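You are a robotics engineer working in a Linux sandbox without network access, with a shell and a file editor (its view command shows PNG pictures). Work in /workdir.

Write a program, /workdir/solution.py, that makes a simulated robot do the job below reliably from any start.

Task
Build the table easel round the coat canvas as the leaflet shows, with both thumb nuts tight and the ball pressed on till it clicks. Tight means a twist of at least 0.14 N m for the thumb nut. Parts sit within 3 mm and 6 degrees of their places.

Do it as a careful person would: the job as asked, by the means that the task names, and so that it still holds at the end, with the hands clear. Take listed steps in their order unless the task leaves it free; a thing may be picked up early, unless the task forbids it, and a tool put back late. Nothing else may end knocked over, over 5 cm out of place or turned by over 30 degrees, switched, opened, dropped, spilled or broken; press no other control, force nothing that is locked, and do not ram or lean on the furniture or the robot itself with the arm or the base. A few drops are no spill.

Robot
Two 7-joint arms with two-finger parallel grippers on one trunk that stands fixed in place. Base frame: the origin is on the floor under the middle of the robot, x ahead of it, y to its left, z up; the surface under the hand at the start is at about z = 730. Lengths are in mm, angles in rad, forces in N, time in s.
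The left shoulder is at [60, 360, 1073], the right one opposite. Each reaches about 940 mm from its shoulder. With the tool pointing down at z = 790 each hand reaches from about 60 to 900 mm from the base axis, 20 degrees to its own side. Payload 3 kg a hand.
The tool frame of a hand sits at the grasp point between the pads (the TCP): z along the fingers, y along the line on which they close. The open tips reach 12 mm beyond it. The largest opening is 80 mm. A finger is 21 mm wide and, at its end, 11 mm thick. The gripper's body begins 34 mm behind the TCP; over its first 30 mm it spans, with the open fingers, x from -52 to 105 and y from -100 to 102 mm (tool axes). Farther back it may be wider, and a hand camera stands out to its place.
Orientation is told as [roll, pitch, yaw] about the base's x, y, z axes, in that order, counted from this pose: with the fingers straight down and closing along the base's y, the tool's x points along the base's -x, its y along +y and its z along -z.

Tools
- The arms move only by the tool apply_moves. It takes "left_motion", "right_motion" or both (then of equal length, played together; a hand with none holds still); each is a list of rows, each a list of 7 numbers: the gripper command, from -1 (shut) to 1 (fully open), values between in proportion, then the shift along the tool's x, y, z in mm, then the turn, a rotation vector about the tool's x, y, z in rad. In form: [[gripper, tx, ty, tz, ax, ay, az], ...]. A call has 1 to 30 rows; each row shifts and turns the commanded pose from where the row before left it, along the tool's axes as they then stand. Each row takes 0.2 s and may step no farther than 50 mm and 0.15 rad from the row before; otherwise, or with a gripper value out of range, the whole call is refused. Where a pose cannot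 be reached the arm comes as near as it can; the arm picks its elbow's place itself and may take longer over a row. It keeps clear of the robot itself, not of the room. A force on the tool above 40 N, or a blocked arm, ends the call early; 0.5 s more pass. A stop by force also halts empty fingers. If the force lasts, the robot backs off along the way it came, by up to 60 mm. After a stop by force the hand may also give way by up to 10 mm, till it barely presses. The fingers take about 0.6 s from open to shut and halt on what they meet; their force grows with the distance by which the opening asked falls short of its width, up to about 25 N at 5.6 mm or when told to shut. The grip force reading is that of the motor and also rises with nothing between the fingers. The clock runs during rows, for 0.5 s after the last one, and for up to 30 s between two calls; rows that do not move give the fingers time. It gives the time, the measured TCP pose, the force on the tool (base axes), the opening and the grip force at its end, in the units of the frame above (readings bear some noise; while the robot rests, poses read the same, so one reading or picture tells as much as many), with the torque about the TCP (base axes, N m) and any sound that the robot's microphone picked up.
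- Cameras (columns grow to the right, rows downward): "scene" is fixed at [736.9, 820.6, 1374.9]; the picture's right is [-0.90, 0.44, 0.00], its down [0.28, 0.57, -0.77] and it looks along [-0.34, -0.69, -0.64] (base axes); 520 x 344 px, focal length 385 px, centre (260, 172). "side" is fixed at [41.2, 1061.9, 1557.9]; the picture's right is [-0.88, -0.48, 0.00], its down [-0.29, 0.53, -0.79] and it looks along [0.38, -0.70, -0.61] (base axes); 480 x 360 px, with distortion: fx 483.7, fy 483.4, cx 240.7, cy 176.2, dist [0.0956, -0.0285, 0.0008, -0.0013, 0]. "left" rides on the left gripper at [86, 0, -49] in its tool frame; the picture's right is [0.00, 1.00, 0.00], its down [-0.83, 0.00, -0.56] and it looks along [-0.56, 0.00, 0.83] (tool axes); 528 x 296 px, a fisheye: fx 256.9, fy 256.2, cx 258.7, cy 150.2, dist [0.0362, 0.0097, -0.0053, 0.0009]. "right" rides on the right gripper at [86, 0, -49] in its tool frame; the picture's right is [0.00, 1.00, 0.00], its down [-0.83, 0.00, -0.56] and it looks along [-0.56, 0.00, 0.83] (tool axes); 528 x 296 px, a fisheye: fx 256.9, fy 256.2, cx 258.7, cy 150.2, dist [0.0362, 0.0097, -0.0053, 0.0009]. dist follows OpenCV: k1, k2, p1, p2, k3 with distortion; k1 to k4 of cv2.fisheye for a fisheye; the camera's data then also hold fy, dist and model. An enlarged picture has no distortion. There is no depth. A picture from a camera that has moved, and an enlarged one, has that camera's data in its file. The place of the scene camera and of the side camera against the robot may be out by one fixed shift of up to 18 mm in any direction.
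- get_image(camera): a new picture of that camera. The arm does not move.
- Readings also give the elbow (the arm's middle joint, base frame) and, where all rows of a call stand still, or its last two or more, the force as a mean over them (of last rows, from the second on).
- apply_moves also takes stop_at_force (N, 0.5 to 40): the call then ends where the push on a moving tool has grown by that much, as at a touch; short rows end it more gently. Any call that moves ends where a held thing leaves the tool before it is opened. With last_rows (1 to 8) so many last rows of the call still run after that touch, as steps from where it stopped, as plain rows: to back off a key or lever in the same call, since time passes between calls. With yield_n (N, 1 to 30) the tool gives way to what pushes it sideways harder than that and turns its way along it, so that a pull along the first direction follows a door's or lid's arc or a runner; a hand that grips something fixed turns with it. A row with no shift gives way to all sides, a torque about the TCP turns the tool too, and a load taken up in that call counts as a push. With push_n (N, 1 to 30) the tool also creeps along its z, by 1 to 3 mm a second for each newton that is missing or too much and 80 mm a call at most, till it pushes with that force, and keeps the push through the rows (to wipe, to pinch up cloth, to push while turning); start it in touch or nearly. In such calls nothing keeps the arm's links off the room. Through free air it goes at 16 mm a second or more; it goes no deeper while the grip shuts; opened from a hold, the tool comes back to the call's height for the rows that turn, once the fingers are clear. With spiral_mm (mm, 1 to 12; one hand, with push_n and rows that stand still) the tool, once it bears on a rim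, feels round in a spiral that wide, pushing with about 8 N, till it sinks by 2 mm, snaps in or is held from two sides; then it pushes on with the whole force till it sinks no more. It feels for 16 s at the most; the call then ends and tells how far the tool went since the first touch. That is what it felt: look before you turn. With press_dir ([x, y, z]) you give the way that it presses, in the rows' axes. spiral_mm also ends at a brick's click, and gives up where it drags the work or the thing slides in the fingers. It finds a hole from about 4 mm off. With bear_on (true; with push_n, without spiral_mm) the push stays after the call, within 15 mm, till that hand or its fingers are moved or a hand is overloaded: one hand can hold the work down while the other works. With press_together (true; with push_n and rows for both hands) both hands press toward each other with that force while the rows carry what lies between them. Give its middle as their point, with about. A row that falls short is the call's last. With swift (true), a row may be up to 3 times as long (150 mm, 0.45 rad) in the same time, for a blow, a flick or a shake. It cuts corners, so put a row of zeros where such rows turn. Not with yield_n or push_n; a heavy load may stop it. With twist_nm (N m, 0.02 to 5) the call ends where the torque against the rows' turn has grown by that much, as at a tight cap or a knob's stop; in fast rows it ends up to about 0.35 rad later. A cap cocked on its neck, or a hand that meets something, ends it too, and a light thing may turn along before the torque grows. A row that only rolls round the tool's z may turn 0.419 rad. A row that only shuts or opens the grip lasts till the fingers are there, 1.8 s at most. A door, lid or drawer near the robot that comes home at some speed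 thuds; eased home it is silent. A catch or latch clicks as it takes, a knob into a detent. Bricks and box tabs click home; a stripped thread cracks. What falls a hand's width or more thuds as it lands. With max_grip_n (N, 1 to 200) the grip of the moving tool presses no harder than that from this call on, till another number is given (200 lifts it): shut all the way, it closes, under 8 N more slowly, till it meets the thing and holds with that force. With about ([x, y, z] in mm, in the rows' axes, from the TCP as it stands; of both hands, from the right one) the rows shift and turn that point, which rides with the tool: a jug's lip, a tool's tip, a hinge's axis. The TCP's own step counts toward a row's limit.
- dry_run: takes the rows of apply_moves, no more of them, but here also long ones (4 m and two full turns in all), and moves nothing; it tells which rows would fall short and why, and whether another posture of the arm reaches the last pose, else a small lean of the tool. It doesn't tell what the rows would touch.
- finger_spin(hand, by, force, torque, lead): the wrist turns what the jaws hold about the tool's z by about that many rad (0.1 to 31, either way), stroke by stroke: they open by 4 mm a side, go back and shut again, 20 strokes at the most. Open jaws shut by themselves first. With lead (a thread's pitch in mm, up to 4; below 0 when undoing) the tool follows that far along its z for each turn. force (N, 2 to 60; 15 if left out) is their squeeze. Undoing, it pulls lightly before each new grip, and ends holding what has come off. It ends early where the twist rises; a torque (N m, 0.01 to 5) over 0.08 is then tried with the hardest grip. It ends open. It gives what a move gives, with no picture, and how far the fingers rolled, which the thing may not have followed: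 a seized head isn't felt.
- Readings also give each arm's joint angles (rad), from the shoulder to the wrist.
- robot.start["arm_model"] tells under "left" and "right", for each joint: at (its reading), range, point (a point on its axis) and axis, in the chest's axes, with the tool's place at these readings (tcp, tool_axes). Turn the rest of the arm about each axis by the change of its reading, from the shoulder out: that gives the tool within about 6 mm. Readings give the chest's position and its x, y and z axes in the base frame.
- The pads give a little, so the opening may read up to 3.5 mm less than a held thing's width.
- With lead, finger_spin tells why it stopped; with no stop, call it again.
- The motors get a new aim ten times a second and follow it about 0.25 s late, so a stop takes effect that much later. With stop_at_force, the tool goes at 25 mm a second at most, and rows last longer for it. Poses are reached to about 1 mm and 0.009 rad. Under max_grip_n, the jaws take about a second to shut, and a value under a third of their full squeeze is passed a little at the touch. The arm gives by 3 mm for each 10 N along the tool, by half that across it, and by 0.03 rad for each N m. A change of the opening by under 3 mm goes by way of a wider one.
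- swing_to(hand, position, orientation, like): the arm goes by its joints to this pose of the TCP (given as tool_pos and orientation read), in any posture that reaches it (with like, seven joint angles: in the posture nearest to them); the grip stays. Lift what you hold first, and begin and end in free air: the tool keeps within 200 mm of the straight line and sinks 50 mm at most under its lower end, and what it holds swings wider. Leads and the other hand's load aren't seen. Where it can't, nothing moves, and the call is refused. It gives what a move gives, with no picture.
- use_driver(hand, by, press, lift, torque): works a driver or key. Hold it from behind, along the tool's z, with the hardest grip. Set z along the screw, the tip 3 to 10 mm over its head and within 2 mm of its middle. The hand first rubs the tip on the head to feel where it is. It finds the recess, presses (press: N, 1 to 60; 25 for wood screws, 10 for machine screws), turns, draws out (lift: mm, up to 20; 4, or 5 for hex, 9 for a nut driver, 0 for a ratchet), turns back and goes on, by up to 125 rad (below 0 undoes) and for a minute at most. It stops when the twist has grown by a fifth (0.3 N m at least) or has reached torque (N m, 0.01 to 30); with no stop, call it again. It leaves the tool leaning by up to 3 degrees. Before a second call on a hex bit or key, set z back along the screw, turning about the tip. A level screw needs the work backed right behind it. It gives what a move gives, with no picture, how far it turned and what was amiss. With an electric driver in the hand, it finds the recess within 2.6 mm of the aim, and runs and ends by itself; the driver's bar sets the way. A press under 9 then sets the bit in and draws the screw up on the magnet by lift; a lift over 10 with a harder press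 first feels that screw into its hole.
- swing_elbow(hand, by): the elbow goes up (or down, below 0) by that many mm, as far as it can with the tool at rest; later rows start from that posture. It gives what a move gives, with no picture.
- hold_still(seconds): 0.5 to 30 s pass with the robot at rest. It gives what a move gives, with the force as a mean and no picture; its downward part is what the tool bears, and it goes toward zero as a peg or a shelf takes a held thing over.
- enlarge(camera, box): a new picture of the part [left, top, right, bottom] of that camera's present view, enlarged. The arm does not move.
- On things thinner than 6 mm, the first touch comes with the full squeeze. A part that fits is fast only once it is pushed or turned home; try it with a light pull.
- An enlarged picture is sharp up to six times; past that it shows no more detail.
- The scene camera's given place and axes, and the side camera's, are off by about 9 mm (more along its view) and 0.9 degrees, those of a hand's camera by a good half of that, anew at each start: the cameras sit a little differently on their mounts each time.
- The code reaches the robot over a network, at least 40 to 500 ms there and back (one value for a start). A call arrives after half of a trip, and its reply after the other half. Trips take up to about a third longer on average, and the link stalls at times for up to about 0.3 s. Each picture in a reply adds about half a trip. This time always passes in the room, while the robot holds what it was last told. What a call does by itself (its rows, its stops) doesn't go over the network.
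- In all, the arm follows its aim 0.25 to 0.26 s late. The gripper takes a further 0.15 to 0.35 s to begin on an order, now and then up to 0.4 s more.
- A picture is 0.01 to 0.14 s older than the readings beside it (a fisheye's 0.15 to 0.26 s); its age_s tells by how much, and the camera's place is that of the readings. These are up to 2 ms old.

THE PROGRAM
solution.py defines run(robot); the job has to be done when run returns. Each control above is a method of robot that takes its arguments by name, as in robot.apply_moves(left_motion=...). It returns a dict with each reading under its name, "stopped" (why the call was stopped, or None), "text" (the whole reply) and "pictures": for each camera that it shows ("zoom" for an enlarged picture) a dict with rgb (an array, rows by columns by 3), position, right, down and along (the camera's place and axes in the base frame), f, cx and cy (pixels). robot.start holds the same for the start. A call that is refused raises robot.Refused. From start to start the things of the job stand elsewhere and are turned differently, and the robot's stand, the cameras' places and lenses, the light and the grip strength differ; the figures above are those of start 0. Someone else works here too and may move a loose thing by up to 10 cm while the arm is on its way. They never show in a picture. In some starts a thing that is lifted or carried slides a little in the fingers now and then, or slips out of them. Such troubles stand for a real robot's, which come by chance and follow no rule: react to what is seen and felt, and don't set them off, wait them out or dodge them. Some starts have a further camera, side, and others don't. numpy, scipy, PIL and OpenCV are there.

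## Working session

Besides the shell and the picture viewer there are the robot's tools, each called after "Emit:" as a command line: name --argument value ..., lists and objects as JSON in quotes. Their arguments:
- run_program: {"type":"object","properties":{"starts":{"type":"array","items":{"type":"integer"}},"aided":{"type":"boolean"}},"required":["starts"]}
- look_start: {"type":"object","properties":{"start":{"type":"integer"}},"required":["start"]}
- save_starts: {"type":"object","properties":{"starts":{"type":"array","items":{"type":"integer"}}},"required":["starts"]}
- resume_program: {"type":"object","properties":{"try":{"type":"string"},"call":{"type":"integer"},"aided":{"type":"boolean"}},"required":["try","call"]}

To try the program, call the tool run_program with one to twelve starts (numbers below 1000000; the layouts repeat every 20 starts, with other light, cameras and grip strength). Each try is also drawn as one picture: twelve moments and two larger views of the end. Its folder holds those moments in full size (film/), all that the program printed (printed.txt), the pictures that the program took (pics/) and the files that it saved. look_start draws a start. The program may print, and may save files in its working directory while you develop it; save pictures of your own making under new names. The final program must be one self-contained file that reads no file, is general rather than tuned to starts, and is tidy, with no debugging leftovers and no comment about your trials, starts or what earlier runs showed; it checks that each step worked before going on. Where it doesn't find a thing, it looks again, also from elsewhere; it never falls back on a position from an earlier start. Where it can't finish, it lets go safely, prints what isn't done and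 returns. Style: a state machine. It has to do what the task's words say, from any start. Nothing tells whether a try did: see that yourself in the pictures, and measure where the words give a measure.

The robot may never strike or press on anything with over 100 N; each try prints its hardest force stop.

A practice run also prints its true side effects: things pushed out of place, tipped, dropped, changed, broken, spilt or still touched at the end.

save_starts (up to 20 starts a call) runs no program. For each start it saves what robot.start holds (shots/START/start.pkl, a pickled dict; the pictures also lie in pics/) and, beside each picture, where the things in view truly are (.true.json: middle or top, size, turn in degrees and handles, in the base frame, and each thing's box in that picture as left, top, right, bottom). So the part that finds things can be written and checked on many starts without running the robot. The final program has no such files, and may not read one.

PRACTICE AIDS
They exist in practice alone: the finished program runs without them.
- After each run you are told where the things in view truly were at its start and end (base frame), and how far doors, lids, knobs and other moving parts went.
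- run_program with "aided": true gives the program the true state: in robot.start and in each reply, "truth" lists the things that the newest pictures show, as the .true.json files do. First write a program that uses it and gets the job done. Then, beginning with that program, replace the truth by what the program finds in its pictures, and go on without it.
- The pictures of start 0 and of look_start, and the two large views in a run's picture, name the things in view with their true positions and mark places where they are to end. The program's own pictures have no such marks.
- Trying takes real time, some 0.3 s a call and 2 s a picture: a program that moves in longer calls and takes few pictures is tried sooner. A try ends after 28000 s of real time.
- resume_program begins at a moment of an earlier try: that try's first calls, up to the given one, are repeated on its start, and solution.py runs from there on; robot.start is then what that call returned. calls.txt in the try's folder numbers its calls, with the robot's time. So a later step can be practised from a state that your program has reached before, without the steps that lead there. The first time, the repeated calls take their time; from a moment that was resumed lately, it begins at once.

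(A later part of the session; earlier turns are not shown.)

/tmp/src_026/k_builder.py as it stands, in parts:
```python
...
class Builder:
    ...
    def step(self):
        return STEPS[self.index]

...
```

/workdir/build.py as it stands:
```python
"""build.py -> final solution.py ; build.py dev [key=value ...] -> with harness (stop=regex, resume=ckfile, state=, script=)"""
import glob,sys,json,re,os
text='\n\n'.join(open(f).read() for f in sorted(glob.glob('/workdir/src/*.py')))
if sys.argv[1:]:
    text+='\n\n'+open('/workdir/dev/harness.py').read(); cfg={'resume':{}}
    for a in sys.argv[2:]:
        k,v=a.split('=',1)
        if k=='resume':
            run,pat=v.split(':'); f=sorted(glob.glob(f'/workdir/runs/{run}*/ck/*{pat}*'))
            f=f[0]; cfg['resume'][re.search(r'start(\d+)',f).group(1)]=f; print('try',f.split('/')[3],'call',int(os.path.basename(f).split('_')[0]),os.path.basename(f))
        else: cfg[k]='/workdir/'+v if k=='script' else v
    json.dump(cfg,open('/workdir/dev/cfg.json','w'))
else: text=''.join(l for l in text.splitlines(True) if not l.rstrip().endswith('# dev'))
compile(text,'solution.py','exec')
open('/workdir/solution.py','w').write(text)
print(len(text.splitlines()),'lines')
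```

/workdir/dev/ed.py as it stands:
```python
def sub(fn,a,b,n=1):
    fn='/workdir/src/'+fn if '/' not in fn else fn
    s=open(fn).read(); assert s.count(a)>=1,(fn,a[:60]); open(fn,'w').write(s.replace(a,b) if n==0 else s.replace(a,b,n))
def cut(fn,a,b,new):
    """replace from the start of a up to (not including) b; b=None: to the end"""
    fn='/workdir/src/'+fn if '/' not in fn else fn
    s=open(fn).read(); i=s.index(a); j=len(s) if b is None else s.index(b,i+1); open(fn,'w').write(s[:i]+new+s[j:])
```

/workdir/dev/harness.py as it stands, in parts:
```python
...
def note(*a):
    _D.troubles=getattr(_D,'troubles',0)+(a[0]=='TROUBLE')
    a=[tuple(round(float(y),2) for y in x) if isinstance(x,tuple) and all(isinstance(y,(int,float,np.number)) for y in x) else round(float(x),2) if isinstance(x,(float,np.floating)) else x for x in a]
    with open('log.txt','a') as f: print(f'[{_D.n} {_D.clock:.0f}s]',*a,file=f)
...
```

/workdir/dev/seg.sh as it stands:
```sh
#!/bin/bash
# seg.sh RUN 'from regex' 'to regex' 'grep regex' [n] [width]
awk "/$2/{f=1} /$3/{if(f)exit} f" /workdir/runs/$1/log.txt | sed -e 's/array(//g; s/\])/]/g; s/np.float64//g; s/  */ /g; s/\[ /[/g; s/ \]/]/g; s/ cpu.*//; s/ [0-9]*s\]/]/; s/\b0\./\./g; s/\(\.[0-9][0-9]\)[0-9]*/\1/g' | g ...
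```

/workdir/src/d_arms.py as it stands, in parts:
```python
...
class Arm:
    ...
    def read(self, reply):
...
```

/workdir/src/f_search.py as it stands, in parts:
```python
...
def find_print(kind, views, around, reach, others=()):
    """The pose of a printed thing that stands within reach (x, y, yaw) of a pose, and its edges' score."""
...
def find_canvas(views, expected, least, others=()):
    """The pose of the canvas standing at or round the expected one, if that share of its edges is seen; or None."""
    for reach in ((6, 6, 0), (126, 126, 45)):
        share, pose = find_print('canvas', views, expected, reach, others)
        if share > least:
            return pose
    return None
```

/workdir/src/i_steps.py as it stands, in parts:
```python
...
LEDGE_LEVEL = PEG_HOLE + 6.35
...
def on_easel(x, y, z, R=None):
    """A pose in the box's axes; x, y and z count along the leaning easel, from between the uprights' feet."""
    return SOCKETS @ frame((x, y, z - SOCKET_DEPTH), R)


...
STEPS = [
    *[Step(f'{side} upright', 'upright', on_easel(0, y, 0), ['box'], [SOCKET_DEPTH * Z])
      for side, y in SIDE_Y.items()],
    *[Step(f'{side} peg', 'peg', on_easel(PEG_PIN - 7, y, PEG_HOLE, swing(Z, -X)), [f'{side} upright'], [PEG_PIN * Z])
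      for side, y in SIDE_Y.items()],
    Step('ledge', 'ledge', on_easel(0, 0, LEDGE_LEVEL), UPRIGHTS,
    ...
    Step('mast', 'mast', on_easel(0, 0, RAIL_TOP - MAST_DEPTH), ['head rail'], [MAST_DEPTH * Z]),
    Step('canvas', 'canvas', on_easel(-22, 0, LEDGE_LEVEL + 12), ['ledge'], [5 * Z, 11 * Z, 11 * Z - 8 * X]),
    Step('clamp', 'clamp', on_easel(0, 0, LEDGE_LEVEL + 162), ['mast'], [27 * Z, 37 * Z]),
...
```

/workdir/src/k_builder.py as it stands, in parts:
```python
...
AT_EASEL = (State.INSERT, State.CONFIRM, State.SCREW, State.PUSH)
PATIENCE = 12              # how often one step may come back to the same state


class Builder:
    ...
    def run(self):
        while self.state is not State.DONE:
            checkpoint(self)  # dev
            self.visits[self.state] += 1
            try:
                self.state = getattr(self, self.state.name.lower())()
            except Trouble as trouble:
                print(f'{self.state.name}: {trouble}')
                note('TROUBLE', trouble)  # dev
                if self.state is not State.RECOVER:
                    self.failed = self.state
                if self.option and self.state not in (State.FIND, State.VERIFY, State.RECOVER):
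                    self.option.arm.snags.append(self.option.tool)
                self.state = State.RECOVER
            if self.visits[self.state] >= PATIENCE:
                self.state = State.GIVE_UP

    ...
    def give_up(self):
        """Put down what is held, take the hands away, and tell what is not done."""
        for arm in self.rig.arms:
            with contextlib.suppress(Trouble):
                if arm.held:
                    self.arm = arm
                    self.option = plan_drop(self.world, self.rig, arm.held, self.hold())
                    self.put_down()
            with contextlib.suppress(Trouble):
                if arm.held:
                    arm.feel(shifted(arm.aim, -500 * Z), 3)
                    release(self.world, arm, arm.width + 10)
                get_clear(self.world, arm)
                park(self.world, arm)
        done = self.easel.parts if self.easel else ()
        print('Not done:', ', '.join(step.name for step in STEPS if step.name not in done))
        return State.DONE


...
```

```bash
cd /workdir; python3 - <<'E'
exec(open('/workdir/dev/ed.py').read())
cut('f_search.py','''    for reach in ((6, 6, 0), (126, 126, 45)):''',None,'''    share, pose = max((find_print('canvas', views, expected, reach, others) for reach in ((6, 6, 0), (126, 126, 45))),
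                      key=lambda entry: entry[0])
    return pose if share > least else None
''')
sub('i_steps.py',"on_easel(-22, 0, LEDGE_LEVEL + 12)","on_easel(-22, 0, LEDGE_LEVEL + 12.6)")
sub('i_steps.py',"[5 * Z, 11 * Z, 11 * Z - 8 * X]","[4.5 * Z, 10.5 * Z, 10.5 * Z - 8 * X]")
E
cat runs/034_start56/printed.txt; grep -n -B3 -A12 "slipped" runs/034_start56/log.txt | cut -c1-200; grep -n -i "left the tool" runs/03[24]*/replies.txt | cut -c1-420
```

```text
CARRY: the nut slipped out of the fingers
RECOVER: the right arm did not get there: stopped in row 1 (right hand): the held thing left the tool; the commanded pose is now the measured one
INSERT: the canvas binds on its way in
The easel is built.
225-[479 855s] closed 22.5 23.4 [-0.11 -0.42  0.66 -0.11  0.07 -0.18] [ 0.4 -0.4  0.1]
226-[480 858s] == right_thumb_nut CARRY cpu 266 real 1511 mem 307
227-[480 858s] route direct 0.1 z [-0.26  0.12 -0.96] x [-0.67  0.7   0.27] 33.4 0
228:[481 859s] TROUBLE the nut slipped out of the fingers
229-[481 859s] == right_thumb_nut RECOVER cpu 266 real 1512 mem 307
230-[482 860s] TROUBLE the right arm did not get there: stopped in row 1 (right hand): the held thing left the tool; the commanded pose is now the measured one
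231-[482 860s] == right_thumb_nut RECOVER cpu 266 real 1512 mem 307
232-[489 870s] == right_thumb_nut FIND cpu 267 real 1520 mem 307
233-[495 877s] lay flat nut 2.53 0.01 (0.92, 0.93)
234-[495 877s] part [ 469.68 -338.28  729.67    0.01    0.    106.02] plan direct right 0.79 0.86 grip [  0.    0.   13.5   0.  180.    0. ] z [-0.  0. -1.] 39.4
235-[495 877s] == right_thumb_nut PICK cpu 272 real 1531 mem 307
236-[501 889s] last look [ 0.09 -0.07 -0.14  0.06 -0.    0.03] 0.9 74
237-[504 895s] closed 22.2 23.4 [-1.22  0.41 -0.17  0.17  0.13  0.19] [-0.4 -0.7 -0.4]
238-[505 897s] == right_thumb_nut CARRY cpu 272 real 1540 mem 307
239-[505 897s] route direct 0.09 z [-0.14 -0.   -0.99] x [-0.26 -0.97  0.04] 33.4 0
240-[509 904s] == right_thumb_nut ALIGN cpu 272 real 1544 mem 307
runs/032_start23/replies.txt:475:475 apply_moves {'left_motion': '8 rows'} clock: 846.5 | left_tool_pos: [574.9, 363.2, 974.9] | left_orientation: [-0.005, 0.0, -1.572] | left_ft_force: [-0.5, -0.3, 0.6] | left_moment: [-0.02, -0.01, 0.02] | left_opening: 0.0 | left_grip_force: 29.7 | left_joint angles: [-0.065, 0.033, 0.058, 2.297, -0.002, 0.819, -1.578] | right_tool_pos: [340.1, -450.2, 1150.3] | right_orientation:
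runs/034_start40/replies.txt:386:386 apply_moves {'left_motion': '8 rows'} clock: 695.7 | left_tool_pos: [438.2, 252.3, 816.2] | left_orientation: [0.004, 0.352, 1.431] | left_ft_force: [0.1, 0.1, -0.8] | left_moment: [0.04, -0.05, 0.01] | left_opening: 0.0 | left_grip_force: 18.2 | left_joint angles: [0.18, 0.161, 0.077, 2.669, 0.916, 0.431, 0.822] | right_tool_pos: [339.9, -449.8, 1149.8] | right_orientation: [0.0,
runs/034_start42/replies.txt:857:857 apply_moves {'right_motion': '8 rows', 'stop_at_force': 4} clock: 1795.4 | left_tool_pos: [700.9, 123.4, 997.8] | left_orientation: [-0.003, -0.591, -1.678] | left_ft_force: [-0.2, 1.1, 0.0] | left_moment: [0.06, 0.03, 0.03] | left_opening: 20.3 | left_grip_force: 0.1 | left_joint angles: [0.185, 0.461, 0.049, 1.682, 0.672, 1.035, -1.812] | right_tool_pos: [715.7, -58.8, 978.3] | 
runs/034_start49/replies.txt:832:832 apply_moves {'right_motion': '8 rows'} clock: 1996.6 | left_tool_pos: [339.6, 450.3, 1149.8] | left_orientation: [-0.004, -0.003, 0.0] | left_ft_force: [-1.2, -0.7, 0.3] | left_moment: [0.01, -0.03, -0.01] | left_opening: 20.6 | left_grip_force: 0.1 | left_joint angles: [-0.298, -0.864, -0.01, 2.606, -0.003, 1.398, -0.305] | right_tool_pos: [619.7, -327.9, 929.5] | right_orientati
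runs/034_start56/replies.txt:482:482 apply_moves {'right_motion': '8 rows'} clock: 860.2 | left_tool_pos: [340.3, 449.3, 1150.1] | left_orientation: [-0.002, 0.0, -0.001] | left_ft_force: [-0.6, 1.1, 0.3] | left_moment: [-0.02, -0.02, 0.0] | left_opening: 36.5 | left_grip_force: 0.0 | left_joint angles: [-0.295, -0.862, -0.01, 2.604, -0.005, 1.4, -0.302] | right_tool_pos: [471.4, -373.7, 973.8] | right_orientation: [
```

```bash
cd /workdir; for d in runs/034_*; do grep -o "cpu [0-9]* real [0-9]* mem [0-9]*" $d/log.txt | tail -1; done; free -m; df -h /workdir | tail -1; du -sh runs
```

```text
cpu 484 real 3262 mem 309
cpu 455 real 3122 mem 310
cpu 398 real 3090 mem 307
cpu 513 real 3143 mem 302
cpu 417 real 2733 mem 307
cpu 541 real 3146 mem 310
cpu 530 real 3221 mem 302
cpu 455 real 2970 mem 308
cpu 444 real 2878 mem 309
cpu 665 real 3385 mem 308
               total        used        free      shared  buff/cache   available
Mem:            3991         366        3195          13         682        3625
Swap:              0           0           0
/dev/vda        252G   14G   68G  17% /
12G	runs
```

```bash
cd /workdir; python3 - <<'E'
exec(open('/workdir/dev/ed.py').read())
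sub('k_builder.py','''PATIENCE = 12              # how often one step may come back to the same state
''','''PATIENCE = 12              # how often one step may come back to the same state
FAULTS = (Trouble, ArithmeticError, LookupError, ValueError, cv2.error)      # the last ones: a fit came to nothing
''')
sub('k_builder.py','''            except Trouble as trouble:
                print(f'{self.state.name}: {trouble}')
                note('TROUBLE', trouble)  # dev
''','''            except FAULTS as trouble:
                print(f'{self.state.name}: {trouble}')
                note('TROUBLE', trouble if isinstance(trouble, Trouble) else traceback.format_exc())  # dev
''')
sub('k_builder.py','contextlib.suppress(Trouble)','contextlib.suppress(*FAULTS)',0)
sub('k_builder.py','''        done = self.easel.parts if self.easel else ()
        print('Not done:', ', '.join(step.name for step in STEPS if step.name not in done))
''','''        done = set(self.easel.parts) - {self.step and self.step.name} if self.easel else ()
        print('Not done:', ', '.join(step.name for step in STEPS if step.name not in done) or 'the last check')
''')
E
rm -rf runs/02[0-9]_*/pics runs/01[0-9]_*/pics runs/00[0-9]_*/pics; python3 build.py dev most=10 cap=3600 real=5400
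```

```text
3286 lines
```

Emit:
run_program --starts '[60,61,62,63,64,65,69,70,72,74,75]'

```text
start 60: the program ran to its end; ended at 2271 s after 1135 calls; force stops 0; side effects: none; picture: runs/037_start60/film.png
truly, at the start (base frame, mm): easel upright middle [415.0, 417.0, 753.0], turned 104.0 degrees; brass peg middle [693.0, -191.0, 750.0], turned 138.0 degrees; easel upright middle [467.0, 417.0, 753.0], turned 104.0 degrees; brass peg middle [481.0, 159.0, 744.0], turned -157.0 degrees; easel ledge middle [559.0, 440.0, 746.0], turned 52.0 degrees; head rail middle [433.0, 218.0, 747.0], turned 82.0 degrees; easel mast middle [675.0, 416.0, 755.0], turned 148.0 degrees; coat canvas middle [670.0, -95.0, 813.0], turned -90.0 degrees; canvas clamp middle [385.0, -29.0, 746.0], turned -111.0 degrees; pencil drawer middle [576.0, -210.0, 746.0], turned -30.0 degrees; blue water pot middle [474.0, -166.0, 753.0], turned 28.0 degrees; short red brush middle [593.0, -45.0, 751.0], turned -180.0 degrees; thumb nut middle [404.0, 110.0, 745.0], turned 21.0 degrees; thumb nut middle [382.0, -263.0, 737.0], turned 48.0 degrees; ball finial middle [795.0, -88.0, 742.0], turned 169.0 degrees; easel box middle [588.0, 180.0, 770.0], turned -90.0 degrees
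truly, at the end (base frame, mm): easel upright middle [627.0, 230.0, 861.0], turned -92.0 degrees; brass peg middle [611.0, 130.0, 816.0], turned 113.0 degrees; easel upright middle [626.0, 130.0, 861.0], turned -92.0 degrees; brass peg middle [612.0, 231.0, 816.0], turned -98.0 degrees; easel ledge middle [610.0, 180.0, 831.0], turned -90.0 degrees; head rail middle [636.0, 180.0, 925.0], turned 90.0 degrees; easel mast middle [643.0, 180.0, 968.0], turned -90.0 degrees; coat canvas middle [613.0, 180.0, 910.0], turned -90.0 degrees; canvas clamp middle [633.0, 181.0, 987.0], turned -89.0 degrees; pencil drawer middle [564.0, 180.0, 757.0], turned -91.0 degrees; blue water pot middle [538.0, 119.0, 790.0], turned -162.0 degrees; short red brush middle [533.0, 205.0, 788.0], turned 179.0 degrees; thumb nut middle [638.0, 130.0, 940.0], turned -88.0 degrees; thumb nut middle [638.0, 230.0, 940.0], turned 155.0 degrees; ball finial middle [651.0, 180.0, 1018.0], turned 108.0 degrees
The easel is built.

start 61: the program ran to its end; ended at 2397 s after 1284 calls; force stops 0; side effects: none; picture: runs/037_start61/film.png
truly, at the start (base frame, mm): easel upright middle [565.0, 217.0, 753.0], turned 110.0 degrees; brass peg middle [580.0, -75.0, 744.0], turned 44.0 degrees; easel upright middle [617.0, 217.0, 753.0], turned 110.0 degrees; brass peg middle [493.0, -176.0, 750.0], turned -5.0 degrees; easel ledge middle [687.0, 215.0, 746.0], turned -90.0 degrees; head rail middle [766.0, 253.0, 747.0], turned -99.0 degrees; easel mast middle [825.0, 216.0, 755.0], turned 159.0 degrees; coat canvas middle [820.0, -295.0, 813.0], turned -90.0 degrees; canvas clamp middle [635.0, -414.0, 738.0], turned -128.0 degrees; pencil drawer middle [613.0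, -175.0, 749.0], turned -90.0 degrees; blue water pot middle [511.0, -38.0, 750.0], turned -121.0 degrees; short red brush middle [743.0, -245.0, 751.0], turned -180.0 degrees; thumb nut middle [775.0, -340.0, 745.0], turned -173.0 degrees; thumb nut middle [687.0, -409.0, 737.0], turned 179.0 degrees; ball finial middle [715.0, -141.0, 750.0], turned 2.0 degrees; easel work mat middle [690.0, -20.0, 744.0], turned -90.0 degrees
truly, at the end (base frame, mm): easel upright middle [777.0, 31.0, 861.0], turned -91.0 degrees; brass peg middle [762.0, -69.0, 816.0], turned 88.0 degrees; easel upright middle [778.0, -69.0, 861.0], turned -91.0 degrees; brass peg middle [761.0, 31.0, 816.0], turned -68.0 degrees; easel ledge middle [760.0, -19.0, 831.0], turned -90.0 degrees; head rail middle [787.0, -19.0, 925.0], turned 91.0 degrees; easel mast middle [794.0, -18.0, 968.0], turned -90.0 degrees; coat canvas middle [763.0, -18.0, 910.0], turned -89.0 degrees; canvas clamp middle [784.0, -18.0, 987.0], turned -89.0 degrees; pencil drawer middle [714.0, -20.0, 757.0], turned -90.0 degrees; blue water pot middle [689.0, -82.0, 790.0], turned 126.0 degrees; short red brush middle [682.0, 5.0, 788.0], turned 0.0 degrees; thumb nut middle [789.0, -69.0, 940.0], turned 94.0 degrees; thumb nut middle [788.0, 31.0, 940.0], turned -62.0 degrees; ball finial middle [802.0, -18.0, 1018.0], turned -30.0 degrees
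PICK: the ledge is no longer where it was
The easel is built.

start 62: the program ran to its end; ended at 2280 s after 1096 calls; force stops 0; side effects: none; picture: runs/037_start62/film.png
truly, at the start (base frame, mm): easel upright middle [515.0, 217.0, 753.0], turned 106.0 degrees; brass peg middle [516.0, -238.0, 745.0], turned -150.0 degrees; easel upright middle [567.0, 217.0, 753.0], turned 106.0 degrees; brass peg middle [516.0, -362.0, 744.0], turned 1.0 degrees; easel ledge middle [637.0, 215.0, 746.0], turned -90.0 degrees; head rail middle [712.0, 173.0, 747.0], turned 97.0 degrees; easel mast middle [775.0, 216.0, 755.0], turned 154.0 degrees; coat canvas middle [770.0, -295.0, 813.0], turned -90.0 degrees; canvas clamp middle [720.0, -400.0, 738.0], turned 99.0 degrees; pencil drawer middle [536.0, -10.0, 749.0], turned 169.0 degrees; blue water pot middle [455.0, -322.0, 749.0], turned 16.0 degrees; short red brush middle [693.0, -245.0, 751.0], turned -180.0 degrees; thumb nut middle [612.0, -438.0, 737.0], turned -18.0 degrees; thumb nut middle [820.0, -300.0, 740.0], turned -17.0 degrees; ball finial middle [653.0, -361.0, 750.0], turned -20.0 degrees; easel box middle [688.0, -20.0, 770.0], turned -90.0 degrees
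truly, at the end (base frame, mm): easel upright middle [726.0, 31.0, 861.0], turned -92.0 degrees; brass peg middle [711.0, -69.0, 816.0], turned -97.0 degrees; easel upright middle [726.0, -69.0, 861.0], turned -92.0 degrees; brass peg middle [711.0, 31.0, 816.0], turned 84.0 degrees; easel ledge middle [709.0, -19.0, 831.0], turned -90.0 degrees; head rail middle [735.0, -19.0, 925.0], turned 91.0 degrees; easel mast middle [744.0, -19.0, 968.0], turned -89.0 degrees; coat canvas middle [711.0, -19.0, 910.0], turned -90.0 degrees; canvas clamp middle [734.0, -19.0, 987.0], turned -90.0 degrees; pencil drawer middle [662.0, -19.0, 757.0], turned -90.0 degrees; blue water pot middle [637.0, -81.0, 790.0], turned 178.0 degrees; short red brush middle [632.0, 4.0, 788.0], turned 180.0 degrees; thumb nut middle [737.0, 31.0, 940.0], turned 71.0 degrees; thumb nut middle [737.0, -69.0, 940.0], turned -148.0 degrees; ball finial middle [753.0, -19.0, 1018.0], turned 100.0 degrees
The easel is built.

start 63: the program ran to its end; ended at 655 s after 358 calls; force stops 0; side effects: none; picture: runs/037_start63/film.png
truly, at the start (base frame, mm): easel upright middle [465.0, 367.0, 753.0], turned 109.0 degrees; brass peg middle [807.0, -103.0, 750.0], turned -29.0 degrees; easel upright middle [517.0, 367.0, 753.0], turned 109.0 degrees; brass peg middle [400.0, -22.0, 750.0], turned -147.0 degrees; easel ledge middle [587.0, 365.0, 746.0], turned -90.0 degrees; head rail middle [665.0, 365.0, 747.0], turned -90.0 degrees; easel mast middle [725.0, 366.0, 755.0], turned 162.0 degrees; coat canvas middle [720.0, -145.0, 813.0], turned -90.0 degrees; canvas clamp middle [786.0, -188.0, 742.0], turned 123.0 degrees; pencil drawer middle [445.0, 197.0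, 749.0], turned -1.0 degrees; blue water pot middle [452.0, -241.0, 745.0], turned -53.0 degrees; short red brush middle [643.0, -95.0, 751.0], turned -180.0 degrees; thumb nut middle [543.0, 2.0, 745.0], turned 171.0 degrees; thumb nut middle [641.0, -233.0, 741.0], turned 179.0 degrees; ball finial middle [477.0, 31.0, 750.0], turned 151.0 degrees; easel box middle [637.0, 130.0, 770.0], turned -90.0 degrees
truly, at the end (base frame, mm): easel upright middle [465.0, 367.0, 753.0], turned 109.0 degrees; brass peg middle [807.0, -103.0, 750.0], turned -29.0 degrees; easel upright middle [556.0, -475.0, 737.0], turned -32.0 degrees; brass peg middle [400.0, -22.0, 750.0], turned -147.0 degrees; easel ledge middle [587.0, 365.0, 746.0], turned -90.0 degrees; head rail middle [665.0, 365.0, 747.0], turned -90.0 degrees; easel mast middle [725.0, 366.0, 755.0], turned 162.0 degrees; coat canvas middle [720.0, -145.0, 813.0], turned -90.0 degrees; canvas clamp middle [786.0, -188.0, 742.0], turned 123.0 degrees; pencil drawer middle [445.0, 197.0, 749.0], turned -1.0 degrees; blue water pot middle [452.0, -241.0, 745.0], turned -53.0 degrees; short red brush middle [643.0, -95.0, 751.0], turned -180.0 degrees; thumb nut middle [543.0, 2.0, 745.0], turned 171.0 degrees; thumb nut middle [641.0, -233.0, 741.0], turned 179.0 degrees; ball finial middle [477.0, 31.0, 750.0], turned 151.0 degrees
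ALIGN: the box is no longer where it was
ALIGN: the right upright is not seen to lie squarely in the fingers
ALIGN: the right upright is not seen to lie squarely in the fingers
ALIGN: the right upright is not seen to lie squarely in the fingers
Not done: right upright, left upright, right peg, left peg, ledge, head rail, right thumb nut, left thumb nut, mast, canvas, clamp, ball, drawer, pot, brush

start 64: the program ran to its end; ended at 2168 s after 1191 calls; force stops 0; side effects: none; picture: runs/037_start64/film.png
truly, at the start (base frame, mm): easel upright middle [515.0, 317.0, 753.0], turned 108.0 degrees; brass peg middle [534.0, -48.0, 744.0], turned -114.0 degrees; easel upright middle [567.0, 317.0, 753.0], turned 108.0 degrees; brass peg middle [440.0, -237.0, 750.0], turned 45.0 degrees; easel ledge middle [641.0, 294.0, 746.0], turned -80.0 degrees; head rail middle [715.0, 315.0, 747.0], turned -90.0 degrees; easel mast middle [775.0, 316.0, 755.0], turned 154.0 degrees; coat canvas middle [770.0, -195.0, 813.0], turned -90.0 degrees; canvas clamp middle [828.0, -253.0, 742.0], turned 136.0 degrees; pencil drawer middle [506.0, 19.0, 749.0], turned 98.0 degrees; blue water pot middle [647.0, -129.0, 753.0], turned 25.0 degrees; short red brush middle [693.0, -145.0, 751.0], turned -180.0 degrees; thumb nut middle [605.0, -321.0, 737.0], turned -148.0 degrees; thumb nut middle [578.0, -247.0, 745.0], turned 30.0 degrees; ball finial middle [683.0, -246.0, 750.0], turned 92.0 degrees; easel work mat middle [640.0, 80.0, 744.0], turned -90.0 degrees
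truly, at the end (base frame, mm): easel upright middle [688.0, 119.0, 861.0], turned -93.0 degrees; brass peg middle [668.0, 20.0, 816.0], turned -94.0 degrees; easel upright middle [684.0, 19.0, 861.0], turned -93.0 degrees; brass peg middle [672.0, 119.0, 816.0], turned 64.0 degrees; easel ledge middle [669.0, 69.0, 831.0], turned -92.0 degrees; head rail middle [695.0, 69.0, 925.0], turned -91.0 degrees; easel mast middle [703.0, 68.0, 968.0], turned -91.0 degrees; coat canvas middle [671.0, 69.0, 910.0], turned -92.0 degrees; canvas clamp middle [693.0, 68.0, 987.0], turned -92.0 degrees; pencil drawer middle [623.0, 72.0, 757.0], turned -92.0 degrees; blue water pot middle [596.0, 10.0, 790.0], turned 0.0 degrees; short red brush middle [592.0, 96.0, 788.0], turned -2.0 degrees; thumb nut middle [699.0, 118.0, 940.0], turned -78.0 degrees; thumb nut middle [695.0, 19.0, 940.0], turned 50.0 degrees; ball finial middle [712.0, 68.0, 1018.0], turned 72.0 degrees
CONFIRM: the canvas did not go in
ALIGN: the box is no longer where it was
The easel is built.

start 65: the program ran to its end; ended at 2414 s after 1222 calls; force stops 0; side effects: none; picture: runs/037_start65/film.png
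truly, at the start (base frame, mm): easel upright middle [415.0, 417.0, 753.0], turned 106.0 degrees; brass peg middle [636.0, -98.0, 744.0], turned -138.0 degrees; easel upright middle [467.0, 417.0, 753.0], turned 106.0 degrees; brass peg middle [444.0, -94.0, 744.0], turned 7.0 degrees; easel ledge middle [571.0, 411.0, 746.0], turned -70.0 degrees; head rail middle [756.0, 455.0, 743.0], turned -115.0 degrees; easel mast middle [675.0, 416.0, 755.0], turned 152.0 degrees; coat canvas middle [670.0, -95.0, 813.0], turned -90.0 degrees; canvas clamp middle [459.0, 28.0, 746.0], turned 73.0 degrees; pencil drawer middle [437.0, 201.0, 749.0], turned -29.0 degrees; blue water pot middle [389.0, 24.0, 753.0], turned 165.0 degrees; short red brush middle [593.0, -45.0, 751.0], turned -180.0 degrees; thumb nut middle [722.0, -138.0, 741.0], turned -87.0 degrees; thumb nut middle [475.0, -229.0, 737.0], turned 13.0 degrees; ball finial middle [501.0, -154.0, 750.0], turned 77.0 degrees; easel box middle [587.0, 180.0, 770.0], turned -90.0 degrees
truly, at the end (base frame, mm): easel upright middle [626.0, 230.0, 861.0], turned -92.0 degrees; brass peg middle [610.0, 231.0, 816.0], turned 82.0 degrees; easel upright middle [626.0, 130.0, 861.0], turned -91.0 degrees; brass peg middle [610.0, 131.0, 816.0], turned -97.0 degrees; easel ledge middle [609.0, 180.0, 831.0], turned -90.0 degrees; head rail middle [635.0, 181.0, 925.0], turned -90.0 degrees; easel mast middle [642.0, 181.0, 968.0], turned -91.0 degrees; coat canvas middle [612.0, 180.0, 910.0], turned -90.0 degrees; canvas clamp middle [632.0, 181.0, 987.0], turned -91.0 degrees; pencil drawer middle [563.0, 180.0, 757.0], turned -90.0 degrees; blue water pot middle [538.0, 119.0, 790.0], turned 56.0 degrees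; short red brush middle [532.0, 205.0, 788.0], turned 0.0 degrees; thumb nut middle [637.0, 130.0, 940.0], turned -67.0 degrees; thumb nut middle [637.0, 230.0, 940.0], turned 144.0 degrees; ball finial middle [651.0, 181.0, 1018.0], turned 73.0 degrees
PICK: the peg is no longer where it was
CARRY: swing_to was refused: it found no way there; nothing moved
The easel is built.

start 69: the program ran to its end; ended at 2302 s after 1243 calls; force stops 0; side effects: none; picture: runs/037_start69/film.png
truly, at the start (base frame, mm): easel upright middle [365.0, 217.0, 753.0], turned 102.0 degrees; brass peg middle [402.0, -363.0, 744.0], turned -29.0 degrees; easel upright middle [417.0, 217.0, 753.0], turned 102.0 degrees; brass peg middle [458.0, -258.0, 744.0], turned 35.0 degrees; easel ledge middle [371.0, 64.0, 746.0], turned -18.0 degrees; head rail middle [614.0, 306.0, 747.0], turned 11.0 degrees; easel mast middle [625.0, 216.0, 755.0], turned 142.0 degrees; coat canvas middle [620.0, -295.0, 813.0], turned -90.0 degrees; canvas clamp middle [699.0, -292.0, 738.0], turned 110.0 degrees; pencil drawer middle [354.0, -203.0, 749.0], turned 116.0 degrees; blue water pot middle [422.0, -494.0, 745.0], turned 139.0 degrees; short red brush middle [543.0, -245.0, 751.0], turned -180.0 degrees; thumb nut middle [357.0, -102.0, 745.0], turned 43.0 degrees; thumb nut middle [428.0, -50.0, 745.0], turned 152.0 degrees; ball finial middle [370.0, -13.0, 750.0], turned 24.0 degrees; easel box middle [538.0, -20.0, 770.0], turned -90.0 degrees
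truly, at the end (base frame, mm): easel upright middle [576.0, 30.0, 861.0], turned -92.0 degrees; brass peg middle [561.0, 31.0, 816.0], turned -88.0 degrees; easel upright middle [576.0, -70.0, 861.0], turned -91.0 degrees; brass peg middle [561.0, -69.0, 816.0], turned 87.0 degrees; easel ledge middle [559.0, -20.0, 831.0], turned -90.0 degrees; head rail middle [585.0, -20.0, 925.0], turned 91.0 degrees; easel mast middle [592.0, -20.0, 968.0], turned -89.0 degrees; coat canvas middle [562.0, -20.0, 910.0], turned -89.0 degrees; canvas clamp middle [582.0, -20.0, 987.0], turned -89.0 degrees; pencil drawer middle [514.0, -20.0, 757.0], turned -90.0 degrees; blue water pot middle [488.0, -82.0, 790.0], turned -19.0 degrees; short red brush middle [481.0, 3.0, 788.0], turned 0.0 degrees; thumb nut middle [587.0, 30.0, 940.0], turned 63.0 degrees; thumb nut middle [588.0, -70.0, 940.0], turned -60.0 degrees; ball finial middle [601.0, -20.0, 1018.0], turned -89.0 degrees
PICK: the fingers met something on their way
PICK: the ledge is no longer where it was
The easel is built.

start 70: the program ran to its end; ended at 2563 s after 1303 calls; force stops 0; side effects: none; picture: runs/037_start70/film.png
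truly, at the start (base frame, mm): easel upright middle [515.0, 317.0, 753.0], turned 109.0 degrees; brass peg middle [458.0, -32.0, 750.0], turned 29.0 degrees; easel upright middle [567.0, 317.0, 753.0], turned 109.0 degrees; brass peg middle [808.0, -232.0, 744.0], turned -75.0 degrees; easel ledge middle [628.0, 373.0, 746.0], turned 87.0 degrees; head rail middle [705.0, 258.0, 747.0], turned 104.0 degrees; easel mast middle [775.0, 316.0, 755.0], turned 156.0 degrees; coat canvas middle [770.0, -195.0, 813.0], turned -90.0 degrees; canvas clamp middle [573.0, 156.0, 746.0], turned -176.0 degrees; pencil drawer middle [637.0, -312.0, 746.0], turned -34.0 degrees; blue water pot middle [513.0, 106.0, 753.0], turned -78.0 degrees; short red brush middle [693.0, -145.0, 751.0], turned -180.0 degrees; thumb nut middle [560.0, -157.0, 745.0], turned -131.0 degrees; thumb nut middle [528.0, -279.0, 739.0], turned 1.0 degrees; ball finial middle [483.0, -303.0, 742.0], turned 94.0 degrees; easel box middle [687.0, 80.0, 770.0], turned -90.0 degrees
truly, at the end (base frame, mm): easel upright middle [726.0, 130.0, 861.0], turned -92.0 degrees; brass peg middle [711.0, 31.0, 816.0], turned 64.0 degrees; easel upright middle [726.0, 31.0, 861.0], turned -91.0 degrees; brass peg middle [711.0, 130.0, 816.0], turned 91.0 degrees; easel ledge middle [709.0, 80.0, 831.0], turned -90.0 degrees; head rail middle [736.0, 80.0, 925.0], turned 91.0 degrees; easel mast middle [742.0, 80.0, 968.0], turned -89.0 degrees; coat canvas middle [712.0, 80.0, 910.0], turned -90.0 degrees; canvas clamp middle [732.0, 80.0, 988.0], turned -90.0 degrees; pencil drawer middle [664.0, 80.0, 757.0], turned -90.0 degrees; blue water pot middle [638.0, 19.0, 790.0], turned -92.0 degrees; short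 red brush middle [631.0, 103.0, 788.0], turned 1.0 degrees; thumb nut middle [738.0, 31.0, 940.0], turned -60.0 degrees; thumb nut middle [737.0, 130.0, 940.0], turned 11.0 degrees; ball finial middle [749.0, 80.0, 1018.0], turned -149.0 degrees
FIND: the ball cannot be gripped where it lies
The easel is built.

start 72: the program ran to its end; ended at 2520 s after 1230 calls; force stops 0; side effects: none; picture: runs/037_start72/film.png
truly, at the start (base frame, mm): easel upright middle [365.0, 267.0, 753.0], turned 112.0 degrees; brass peg middle [319.0, -346.0, 750.0], turned -163.0 degrees; easel upright middle [417.0, 267.0, 753.0], turned 112.0 degrees; brass peg middle [578.0, -224.0, 744.0], turned -173.0 degrees; easel ledge middle [487.0, 265.0, 746.0], turned -90.0 degrees; head rail middle [592.0, 288.0, 747.0], turned -91.0 degrees; easel mast middle [625.0, 266.0, 755.0], turned 161.0 degrees; coat canvas middle [620.0, -245.0, 813.0], turned -90.0 degrees; canvas clamp middle [685.0, -237.0, 742.0], turned -148.0 degrees; pencil drawer middle [467.0, -364.0, 746.0], turned 123.0 degrees; blue water pot middle [300.0, -268.0, 745.0], turned -55.0 degrees; short red brush middle [543.0, -195.0, 751.0], turned -180.0 degrees; thumb nut middle [408.0, 113.0, 745.0], turned -127.0 degrees; thumb nut middle [502.0, -136.0, 745.0], turned -98.0 degrees; ball finial middle [390.0, -27.0, 750.0], turned 68.0 degrees; easel box middle [537.0, 30.0, 770.0], turned -90.0 degrees
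truly, at the end (base frame, mm): easel upright middle [576.0, 80.0, 861.0], turned -92.0 degrees; brass peg middle [561.0, -19.0, 816.0], turned -115.0 degrees; easel upright middle [576.0, -19.0, 861.0], turned -91.0 degrees; brass peg middle [560.0, 81.0, 816.0], turned -68.0 degrees; easel ledge middle [559.0, 30.0, 831.0], turned -90.0 degrees; head rail middle [585.0, 30.0, 925.0], turned -89.0 degrees; easel mast middle [594.0, 31.0, 968.0], turned -89.0 degrees; coat canvas middle [562.0, 30.0, 910.0], turned -89.0 degrees; canvas clamp middle [584.0, 31.0, 987.0], turned -89.0 degrees; pencil drawer middle [514.0, 30.0, 757.0], turned -90.0 degrees; blue water pot middle [489.0, -32.0, 790.0], turned 97.0 degrees; short red brush middle [481.0, 54.0, 788.0], turned 0.0 degrees; thumb nut middle [587.0, 80.0, 940.0], turned -18.0 degrees; thumb nut middle [588.0, -19.0, 940.0], turned -151.0 degrees; ball finial middle [603.0, 31.0, 1018.0], turned -13.0 degrees
The easel is built.

start 74: the program ran to its end; ended at 2310 s after 1187 calls; force stops 0; side effects: none; picture: runs/037_start74/film.png
truly, at the start (base frame, mm): easel upright middle [465.0, 317.0, 753.0], turned 109.0 degrees; brass peg middle [750.0, -244.0, 744.0], turned -75.0 degrees; easel upright middle [517.0, 317.0, 753.0], turned 109.0 degrees; brass peg middle [499.0, -12.0, 744.0], turned -63.0 degrees; easel ledge middle [587.0, 315.0, 746.0], turned -90.0 degrees; head rail middle [642.0, 416.0, 747.0], turned 92.0 degrees; easel mast middle [725.0, 316.0, 755.0], turned 154.0 degrees; coat canvas middle [720.0, -195.0, 813.0], turned -90.0 degrees; canvas clamp middle [440.0, -259.0, 743.0], turned -23.0 degrees; pencil drawer middle [513.0, -75.0, 749.0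], turned -90.0 degrees; blue water pot middle [403.0, -38.0, 749.0], turned -33.0 degrees; short red brush middle [643.0, -145.0, 751.0], turned -180.0 degrees; thumb nut middle [603.0, -278.0, 740.0], turned -25.0 degrees; thumb nut middle [673.0, -213.0, 745.0], turned -12.0 degrees; ball finial middle [486.0, 36.0, 750.0], turned -123.0 degrees; easel box middle [638.0, 80.0, 770.0], turned -90.0 degrees
truly, at the end (base frame, mm): easel upright middle [676.0, 130.0, 861.0], turned -92.0 degrees; brass peg middle [661.0, 130.0, 816.0], turned -89.0 degrees; easel upright middle [677.0, 30.0, 861.0], turned -91.0 degrees; brass peg middle [661.0, 31.0, 816.0], turned 93.0 degrees; easel ledge middle [660.0, 80.0, 831.0], turned -90.0 degrees; head rail middle [686.0, 80.0, 925.0], turned -89.0 degrees; easel mast middle [693.0, 80.0, 968.0], turned -89.0 degrees; coat canvas middle [662.0, 80.0, 910.0], turned -89.0 degrees; canvas clamp middle [683.0, 80.0, 987.0], turned -88.0 degrees; pencil drawer middle [613.0, 80.0, 757.0], turned -90.0 degrees; blue water pot middle [588.0, 18.0, 790.0], turned 180.0 degrees; short red brush middle [582.0, 103.0, 788.0], turned 1.0 degrees; thumb nut middle [688.0, 130.0, 940.0], turned 52.0 degrees; thumb nut middle [688.0, 31.0, 940.0], turned 100.0 degrees; ball finial middle [702.0, 80.0, 1018.0], turned -173.0 degrees
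The easel is built.

start 75: the program ran to its end; ended at 2770 s after 1323 calls; force stops 1, the hardest at 40 N; side effects: none; picture: runs/037_start75/film.png
truly, at the start (base frame, mm): easel upright middle [565.0, 367.0, 753.0], turned 109.0 degrees; brass peg middle [749.0, -229.0, 739.0], turned -125.0 degrees; easel upright middle [617.0, 367.0, 753.0], turned 109.0 degrees; brass peg middle [849.0, 41.0, 745.0], turned 29.0 degrees; easel ledge middle [686.0, 354.0, 746.0], turned 74.0 degrees; head rail middle [778.0, 456.0, 747.0], turned -2.0 degrees; easel mast middle [825.0, 366.0, 755.0], turned 156.0 degrees; coat canvas middle [820.0, -145.0, 813.0], turned -90.0 degrees; canvas clamp middle [799.0, -1.0, 750.0], turned -15.0 degrees; pencil drawer middle [547.0, 2.0, 749.0], turned -2.0 degrees; blue water pot middle [636.0, -232.0, 750.0], turned -41.0 degrees; short red brush middle [743.0, -95.0, 751.0], turned -180.0 degrees; thumb nut middle [525.0, -191.0, 745.0], turned -133.0 degrees; thumb nut middle [559.0, -277.0, 737.0], turned 116.0 degrees; ball finial middle [689.0, -14.0, 750.0], turned -107.0 degrees; easel box middle [738.0, 130.0, 770.0], turned -90.0 degrees
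truly, at the end (base frame, mm): easel upright middle [776.0, 180.0, 861.0], turned -92.0 degrees; brass peg middle [761.0, 180.0, 816.0], turned 82.0 degrees; easel upright middle [776.0, 80.0, 861.0], turned -91.0 degrees; brass peg middle [761.0, 81.0, 816.0], turned -94.0 degrees; easel ledge middle [759.0, 130.0, 831.0], turned -90.0 degrees; head rail middle [786.0, 130.0, 925.0], turned -89.0 degrees; easel mast middle [792.0, 130.0, 968.0], turned -89.0 degrees; coat canvas middle [762.0, 130.0, 910.0], turned -89.0 degrees; canvas clamp middle [782.0, 130.0, 987.0], turned -89.0 degrees; pencil drawer middle [713.0, 130.0, 757.0], turned -90.0 degrees; blue water pot middle [689.0, 68.0, 790.0], turned 61.0 degrees; short red brush middle [682.0, 154.0, 788.0], turned 0.0 degrees; thumb nut middle [787.0, 80.0, 940.0], turned -117.0 degrees; thumb nut middle [787.0, 180.0, 940.0], turned 44.0 degrees; ball finial middle [800.0, 130.0, 1018.0], turned 138.0 degrees
PICK: the fingers met something on their way
INSERT: the ledge has caught on the second upright
INSERT: the ledge has caught on the second upright
The easel is built.
```

```bash
cd /workdir; head -70 runs/037_start63/log.txt | cut -c1-260
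```

```text
[0 0s] == - SURVEY cpu 5 real 0 mem 120
[35 36s] fixed [605.27 123.87 741.19   0.    -0.     0.4 ] 1 12
[83 124s] hole 0.0 [ 0.  0. -1.]
[83 124s] hole 0.0 [ 0.  0. -1.]
[90 163s] hole 0.0 [ 0.  0. -1.]
[90 163s] hole 0.0 [ 0.  0. -1.]
[96 176s] hole 0.0 [ 0.  0. -1.]
[96 176s] hole 0.0 [ 0.48 -0.86  0.2 ]
[117 222s] hole 0.0 [ 0.  0. -1.]
[117 222s] world [598.34 123.15 739.41  -0.     0.     0.22] [647.01 125.16 739.49  -0.    -0.    -0.17] ['peg', 'nut', 'nut', 'ball', 'pot', 'brush'] [array([ 1.51,  4.32, 10.24,  0.46, -0.79, -0.07]), array([  0.4 , -21.28,  -1.82,  -4.23,  -0.51,   0.94])]
[117 222s] == - FORESEE cpu 110 real 641 mem 321
[117 222s] errands []
[117 222s] == - NEXT_STEP cpu 127 real 670 mem 321
[117 222s] == right_upright FIND cpu 127 real 670 mem 321
[129 258s] lay flat upright 1.76 -1.46 (0.73, 0.7)
[135 266s] lay flat upright 1.72 15.95 (0.81, 0.79)
[141 273s] lay flat upright 0.58 8.7 (0.6, 0.58)
[141 273s] part [517.48 441.54 756.53  90.01  -0.34  -0.35] plan direct left 0.3 0.48 grip [  0.    -2.64  85.   -76.58 -76.58 -64.26] z [ 0.    0.17 -0.98] 30
[141 273s] == right_upright PICK cpu 137 real 714 mem 321
[148 288s] last look [ 0.84  1.4  -0.67  0.18 -0.12 -0.11] 0.78 148
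[151 294s] closed 13.0 14 [-0.05  0.41 -0.31 -0.03 -0.13 -0.18] [ 0.4 -0.2  0.3]
[152 296s] == right_upright CARRY cpu 137 real 725 mem 321
[152 296s] route direct 0.18 z [-0.03 -0.98 -0.17] x [ 0.14 -0.17  0.98] 24 0
[156 303s] == right_upright ALIGN cpu 137 real 729 mem 321
[170 322s] in hand [-17.79  -0.42   6.74   0.1    1.09   0.52] 0.43
[171 322s] box [-1.92  2.28 -0.01 -0.   -0.    0.1 ] 0.33 1890
[171 322s] TROUBLE the box is no longer where it was
[171 322s] == right_upright RECOVER cpu 140 real 755 mem 321
[179 338s] == right_upright CARRY cpu 142 real 770 mem 321
[179 338s] route direct 1.38 z [-0.03 -0.98 -0.19] x [ 0.14 -0.19  0.97] 24 0
[180 342s] == right_upright ALIGN cpu 142 real 772 mem 321
[192 359s] in hand [ 0.96 -0.02 -4.24  0.01 -0.83 -0.06] 0.35
[193 359s] box [-1.78  0.45  0.    0.    0.   -0.17] 0.5 1953
[193 359s] easel [641.71 127.13 739.49   0.     0.    -0.43] [array([-0.1 ,  0.02, -0.  ]), array([-0.03, -0.05, -0.  ]), array([-0.06,  0.01,  0.01]), array([ 0.15,  0.01, -0.02]), array([ 0.14, -0.  , -0.04])]
[193 359s] joint [ 0.09 -0.39 -0.24  0.09 -0.08  0.31] supports [array([0., 0., 0., 0., 0., 0.])]
[193 359s] TROUBLE the right upright is not seen to lie squarely in the fingers
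[193 359s] == right_upright RECOVER cpu 145 real 797 mem 321
[193 359s] == right_upright CARRY cpu 145 real 797 mem 321
[193 359s] route direct 2.58 z [-0.04 -0.98 -0.17] x [ 0.15 -0.18  0.97] 24 0
[194 362s] == right_upright ALIGN cpu 145 real 798 mem 321
[205 374s] in hand [-0.01 -0.03 -1.55  0.12 -2.94  0.75] 0.36
[206 374s] box [-0.37  0.73  0.01  0.   -0.    0.86] 0.38 2058
[206 374s] easel [640.89 128.25 739.49   0.     0.    -0.01] [array([-0.06,  0.04, -0.01]), array([0.01, 0.02, 0.01]), array([0.23, 0.12, 0.01]), array([-0.08,  0.  ,  0.02]), array([-0.08, -0.03,  0.03])]
[206 374s] joint [-0.58 -0.13  0.18  0.03  0.04  0.1 ] supports [array([0., 0., 0., 0., 0., 0.])]
[206 374s] TROUBLE the right upright is not seen to lie squarely in the fingers
[206 374s] == right_upright RECOVER cpu 148 real 822 mem 321
[206 374s] == right_upright CARRY cpu 148 real 822 mem 321
[206 374s] route direct 3.79 z [-0.02 -0.99 -0.12] x [ 0.17 -0.13  0.98] 24 0
[207 377s] == right_upright ALIGN cpu 148 real 823 mem 321
[218 391s] in hand [ 6.06 -1.46 10.81 -0.02  0.23 -0.15] 0.48
[219 391s] box [-0.14  0.1  -0.02  0.   -0.    0.51] 0.39 2046
[219 391s] easel [640.36 128.9  739.48   0.    -0.     0.08] [array([-0.01, -0.  ,  0.  ]), array([0.04, 0.02, 0.01]), array([0.15, 0.14, 0.02]), array([-0.07,  0.  ,  0.04]), array([-0.09,  0.01,  0.05])]
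[219 391s] joint [-0.05 -0.03  0.28 -0.02  0.17 -0.12] supports [array([0., 0., 0., 0., 0., 0.])]
[219 391s] TROUBLE the right upright is not seen to lie squarely in the fingers
[219 391s] == right_upright RECOVER cpu 152 real 850 mem 321
[219 391s] == right_upright CARRY cpu 152 real 850 mem 321
[219 391s] route hand_over 1.05 z [-0.74 -0.01 -0.67] x [-0.67 -0.02  0.74] 26.0 0
[219 391s] == right_upright HAND_OVER cpu 155 real 865 mem 321
[233 416s] in hand [ 7.61  0.11  5.64  0.06 -1.03 -0.03] 0.49
[233 416s] == right_upright CARRY cpu 157 real 890 mem 321
[233 416s] route hand_over 1.04 z [-0.73 -0.01 -0.69] x [-0.69 -0.02  0.73] 26.0 0
[233 416s] == right_upright HAND_OVER cpu 162 real 912 mem 321
[248 445s] in hand [-12.61   0.62  -5.27  -0.22   2.14  -0.44] 0.5
[248 445s] == right_upright CARRY cpu 164 real 937 mem 321
[248 445s] route hand_over 1.06 z [-0.75 -0.01 -0.66] x [-0.66 -0.01  0.75] 26.0 0
[248 445s] == right_upright HAND_OVER cpu 168 real 951 mem 321
[262 470s] in hand [12.22 -0.29  6.33  0.11 -1.93  0.13] 0.5
[262 470s] == right_upright CARRY cpu 170 real 975 mem 321
[262 470s] route hand_over 1.05 z [-0.73 -0.01 -0.68] x [-0.68 -0.01  0.73] 26.0 0
[262 470s] == right_upright HAND_OVER cpu 175 real 995 mem 321
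```

```bash
cd /workdir; dev/seg.sh 037_start64 'canvas PICK' 'clamp FIND' '' 80 210
```

```text
[721] == canvas PICK
[725] last look [.15 .03 -.07 .01 -.09 -.01] .92 114
[728] closed 15.3 16 [-.75 -.17 .22 -.07 .12 -.17] [.7 . -.5]
[729] == canvas CARRY
[729] route direct .01 z [-.14 .34 -.93] x [-.05 -.94 -.34] 26 0
[732] == canvas ALIGN
[747] in hand [1.35 -.54 -1.04 -.04 -.24 .08] .83
[748] box [.42 -1. .02 -. . -.07] .85 1472
[748] easel [688.16 80.7 737.91 . . -.03] [[-.19, -.04, -.11], [.02, -.06, -.], [-.02, .04, -.04], [-.09, -.05, .03], [-.07, -.04, -.]]
[748] joint [-.57 .05 -.25 -.03 .16 -.1] supports [[.26, .08, -.03, -.05, -2.01, -.02]]
[748] shares 
[748] == canvas INSERT
[752] entered 0 ((-.07), [-.33, .02, .]) 1.03
[753] bound ((-.20), [-.29, -.1 , .]) aside [-.23 .01 .] F [1.09 -.3 .87] M [.03 -.06 -.02]
[753] clicked False
[753] == canvas CONFIRM
[757] box [.3 -.31 .08 . . -.05] .87 1003
[757] easel [688.23 80.62 737.92 . . -.04] [[-.04, -.04, .02], [-.08, -.05, -.03], [-.04, -.04, -.01]]
[757] locate [-.48 5.75 11.35 -.44 -.61 .55] .8 282
[757] confirm [-.48 5.75 11.35 -.44 -.61 .55] slid [-9.76 1.76 -9.1 .43 .31 -.78]
[757] TROUBLE the canvas did not go in
[757] == canvas RECOVER
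[758] == canvas CARRY
[758] route hand_over 1.51 z [.94 -.01 -.35] x [.35 -.01 .94] 28.0 0
[758] == canvas HAND_OVER
[775] in hand [9.17 -1.17 8.85 .11 -.77 -.14] .81
[775] == canvas CARRY
[775] route direct 1.21 z [-.14 .33 -.93] x [-.06 -.94 -.33] 26 0
[779] == canvas ALIGN
[794] in hand [.92 -.87 .78 -.16 .06 .63] .77
[795] box [.13 -1.11 .01 -. -. -.81] .23 1235
[795] TROUBLE the box is no longer where it was
[795] == canvas RECOVER
[807] == canvas CARRY
[807] route direct 2.41 z [-.13 .34 -.93] x [-.09 -.94 -.33] 26 0
[812] == canvas ALIGN
[827] in hand [-.18 -.26 .57 -.35 -.05 .21] .79
[828] box [.57 .73 -.03 . . -.16] .83 1291
[828] easel [647.7 70.66 737.91 . -. -2.28] [[-.28, -.09, -.16], [-.04, -.01, -.02], [-.04, .1 , -.01], [-.17, .02, .], [-.15, -.01, -.01]]
[828] joint [.05 -. -.48 -.16 -.22 .03] supports [[.99, -.04, -.22, -.04, -1.68, .01]]
[828] shares 
[828] == canvas INSERT
[832] entered 0 ((.70), [.72, -.44, .]) 1.68
[833] bound ((-.10), [.94, -.37, .]) aside [.5 -.31 .] F [.61 -.48 .09] M [.08 .04 .04]
[833] clicked False
[833] == canvas CONFIRM
[837] box [.64 -.39 .02 . -. -.01] .8 1026
[837] easel [647.75 70.58 737.91 . -. -2.3] [[-.15, .01, .03], [-.28, -.09, -.08], [-.15, .02, -.03]]
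[837] locate [.28 .67 -.37 .14 .08 -.14] .75 239
[837] confirm [.28 .67 -.37 .14 .08 -.14] slid [-.22 -.03 .21 -.09 -.15 .23]
[838] released [.1 -.1 -.2] 26.3
[839] == canvas VERIFY
[843] box [.52 -.31 .03 . -. .] .84 1042
[843] easel [647.99 70.49 737.91 . -. -2.27] [[-.08, . , -.02], [-.14, -.08, -.07], [-.1 , -. , -.02]]
[843] locate [.21 -.08 -.26 -.02 .09 -.03] .76 281
[843] == canvas NEXT_STEP
```

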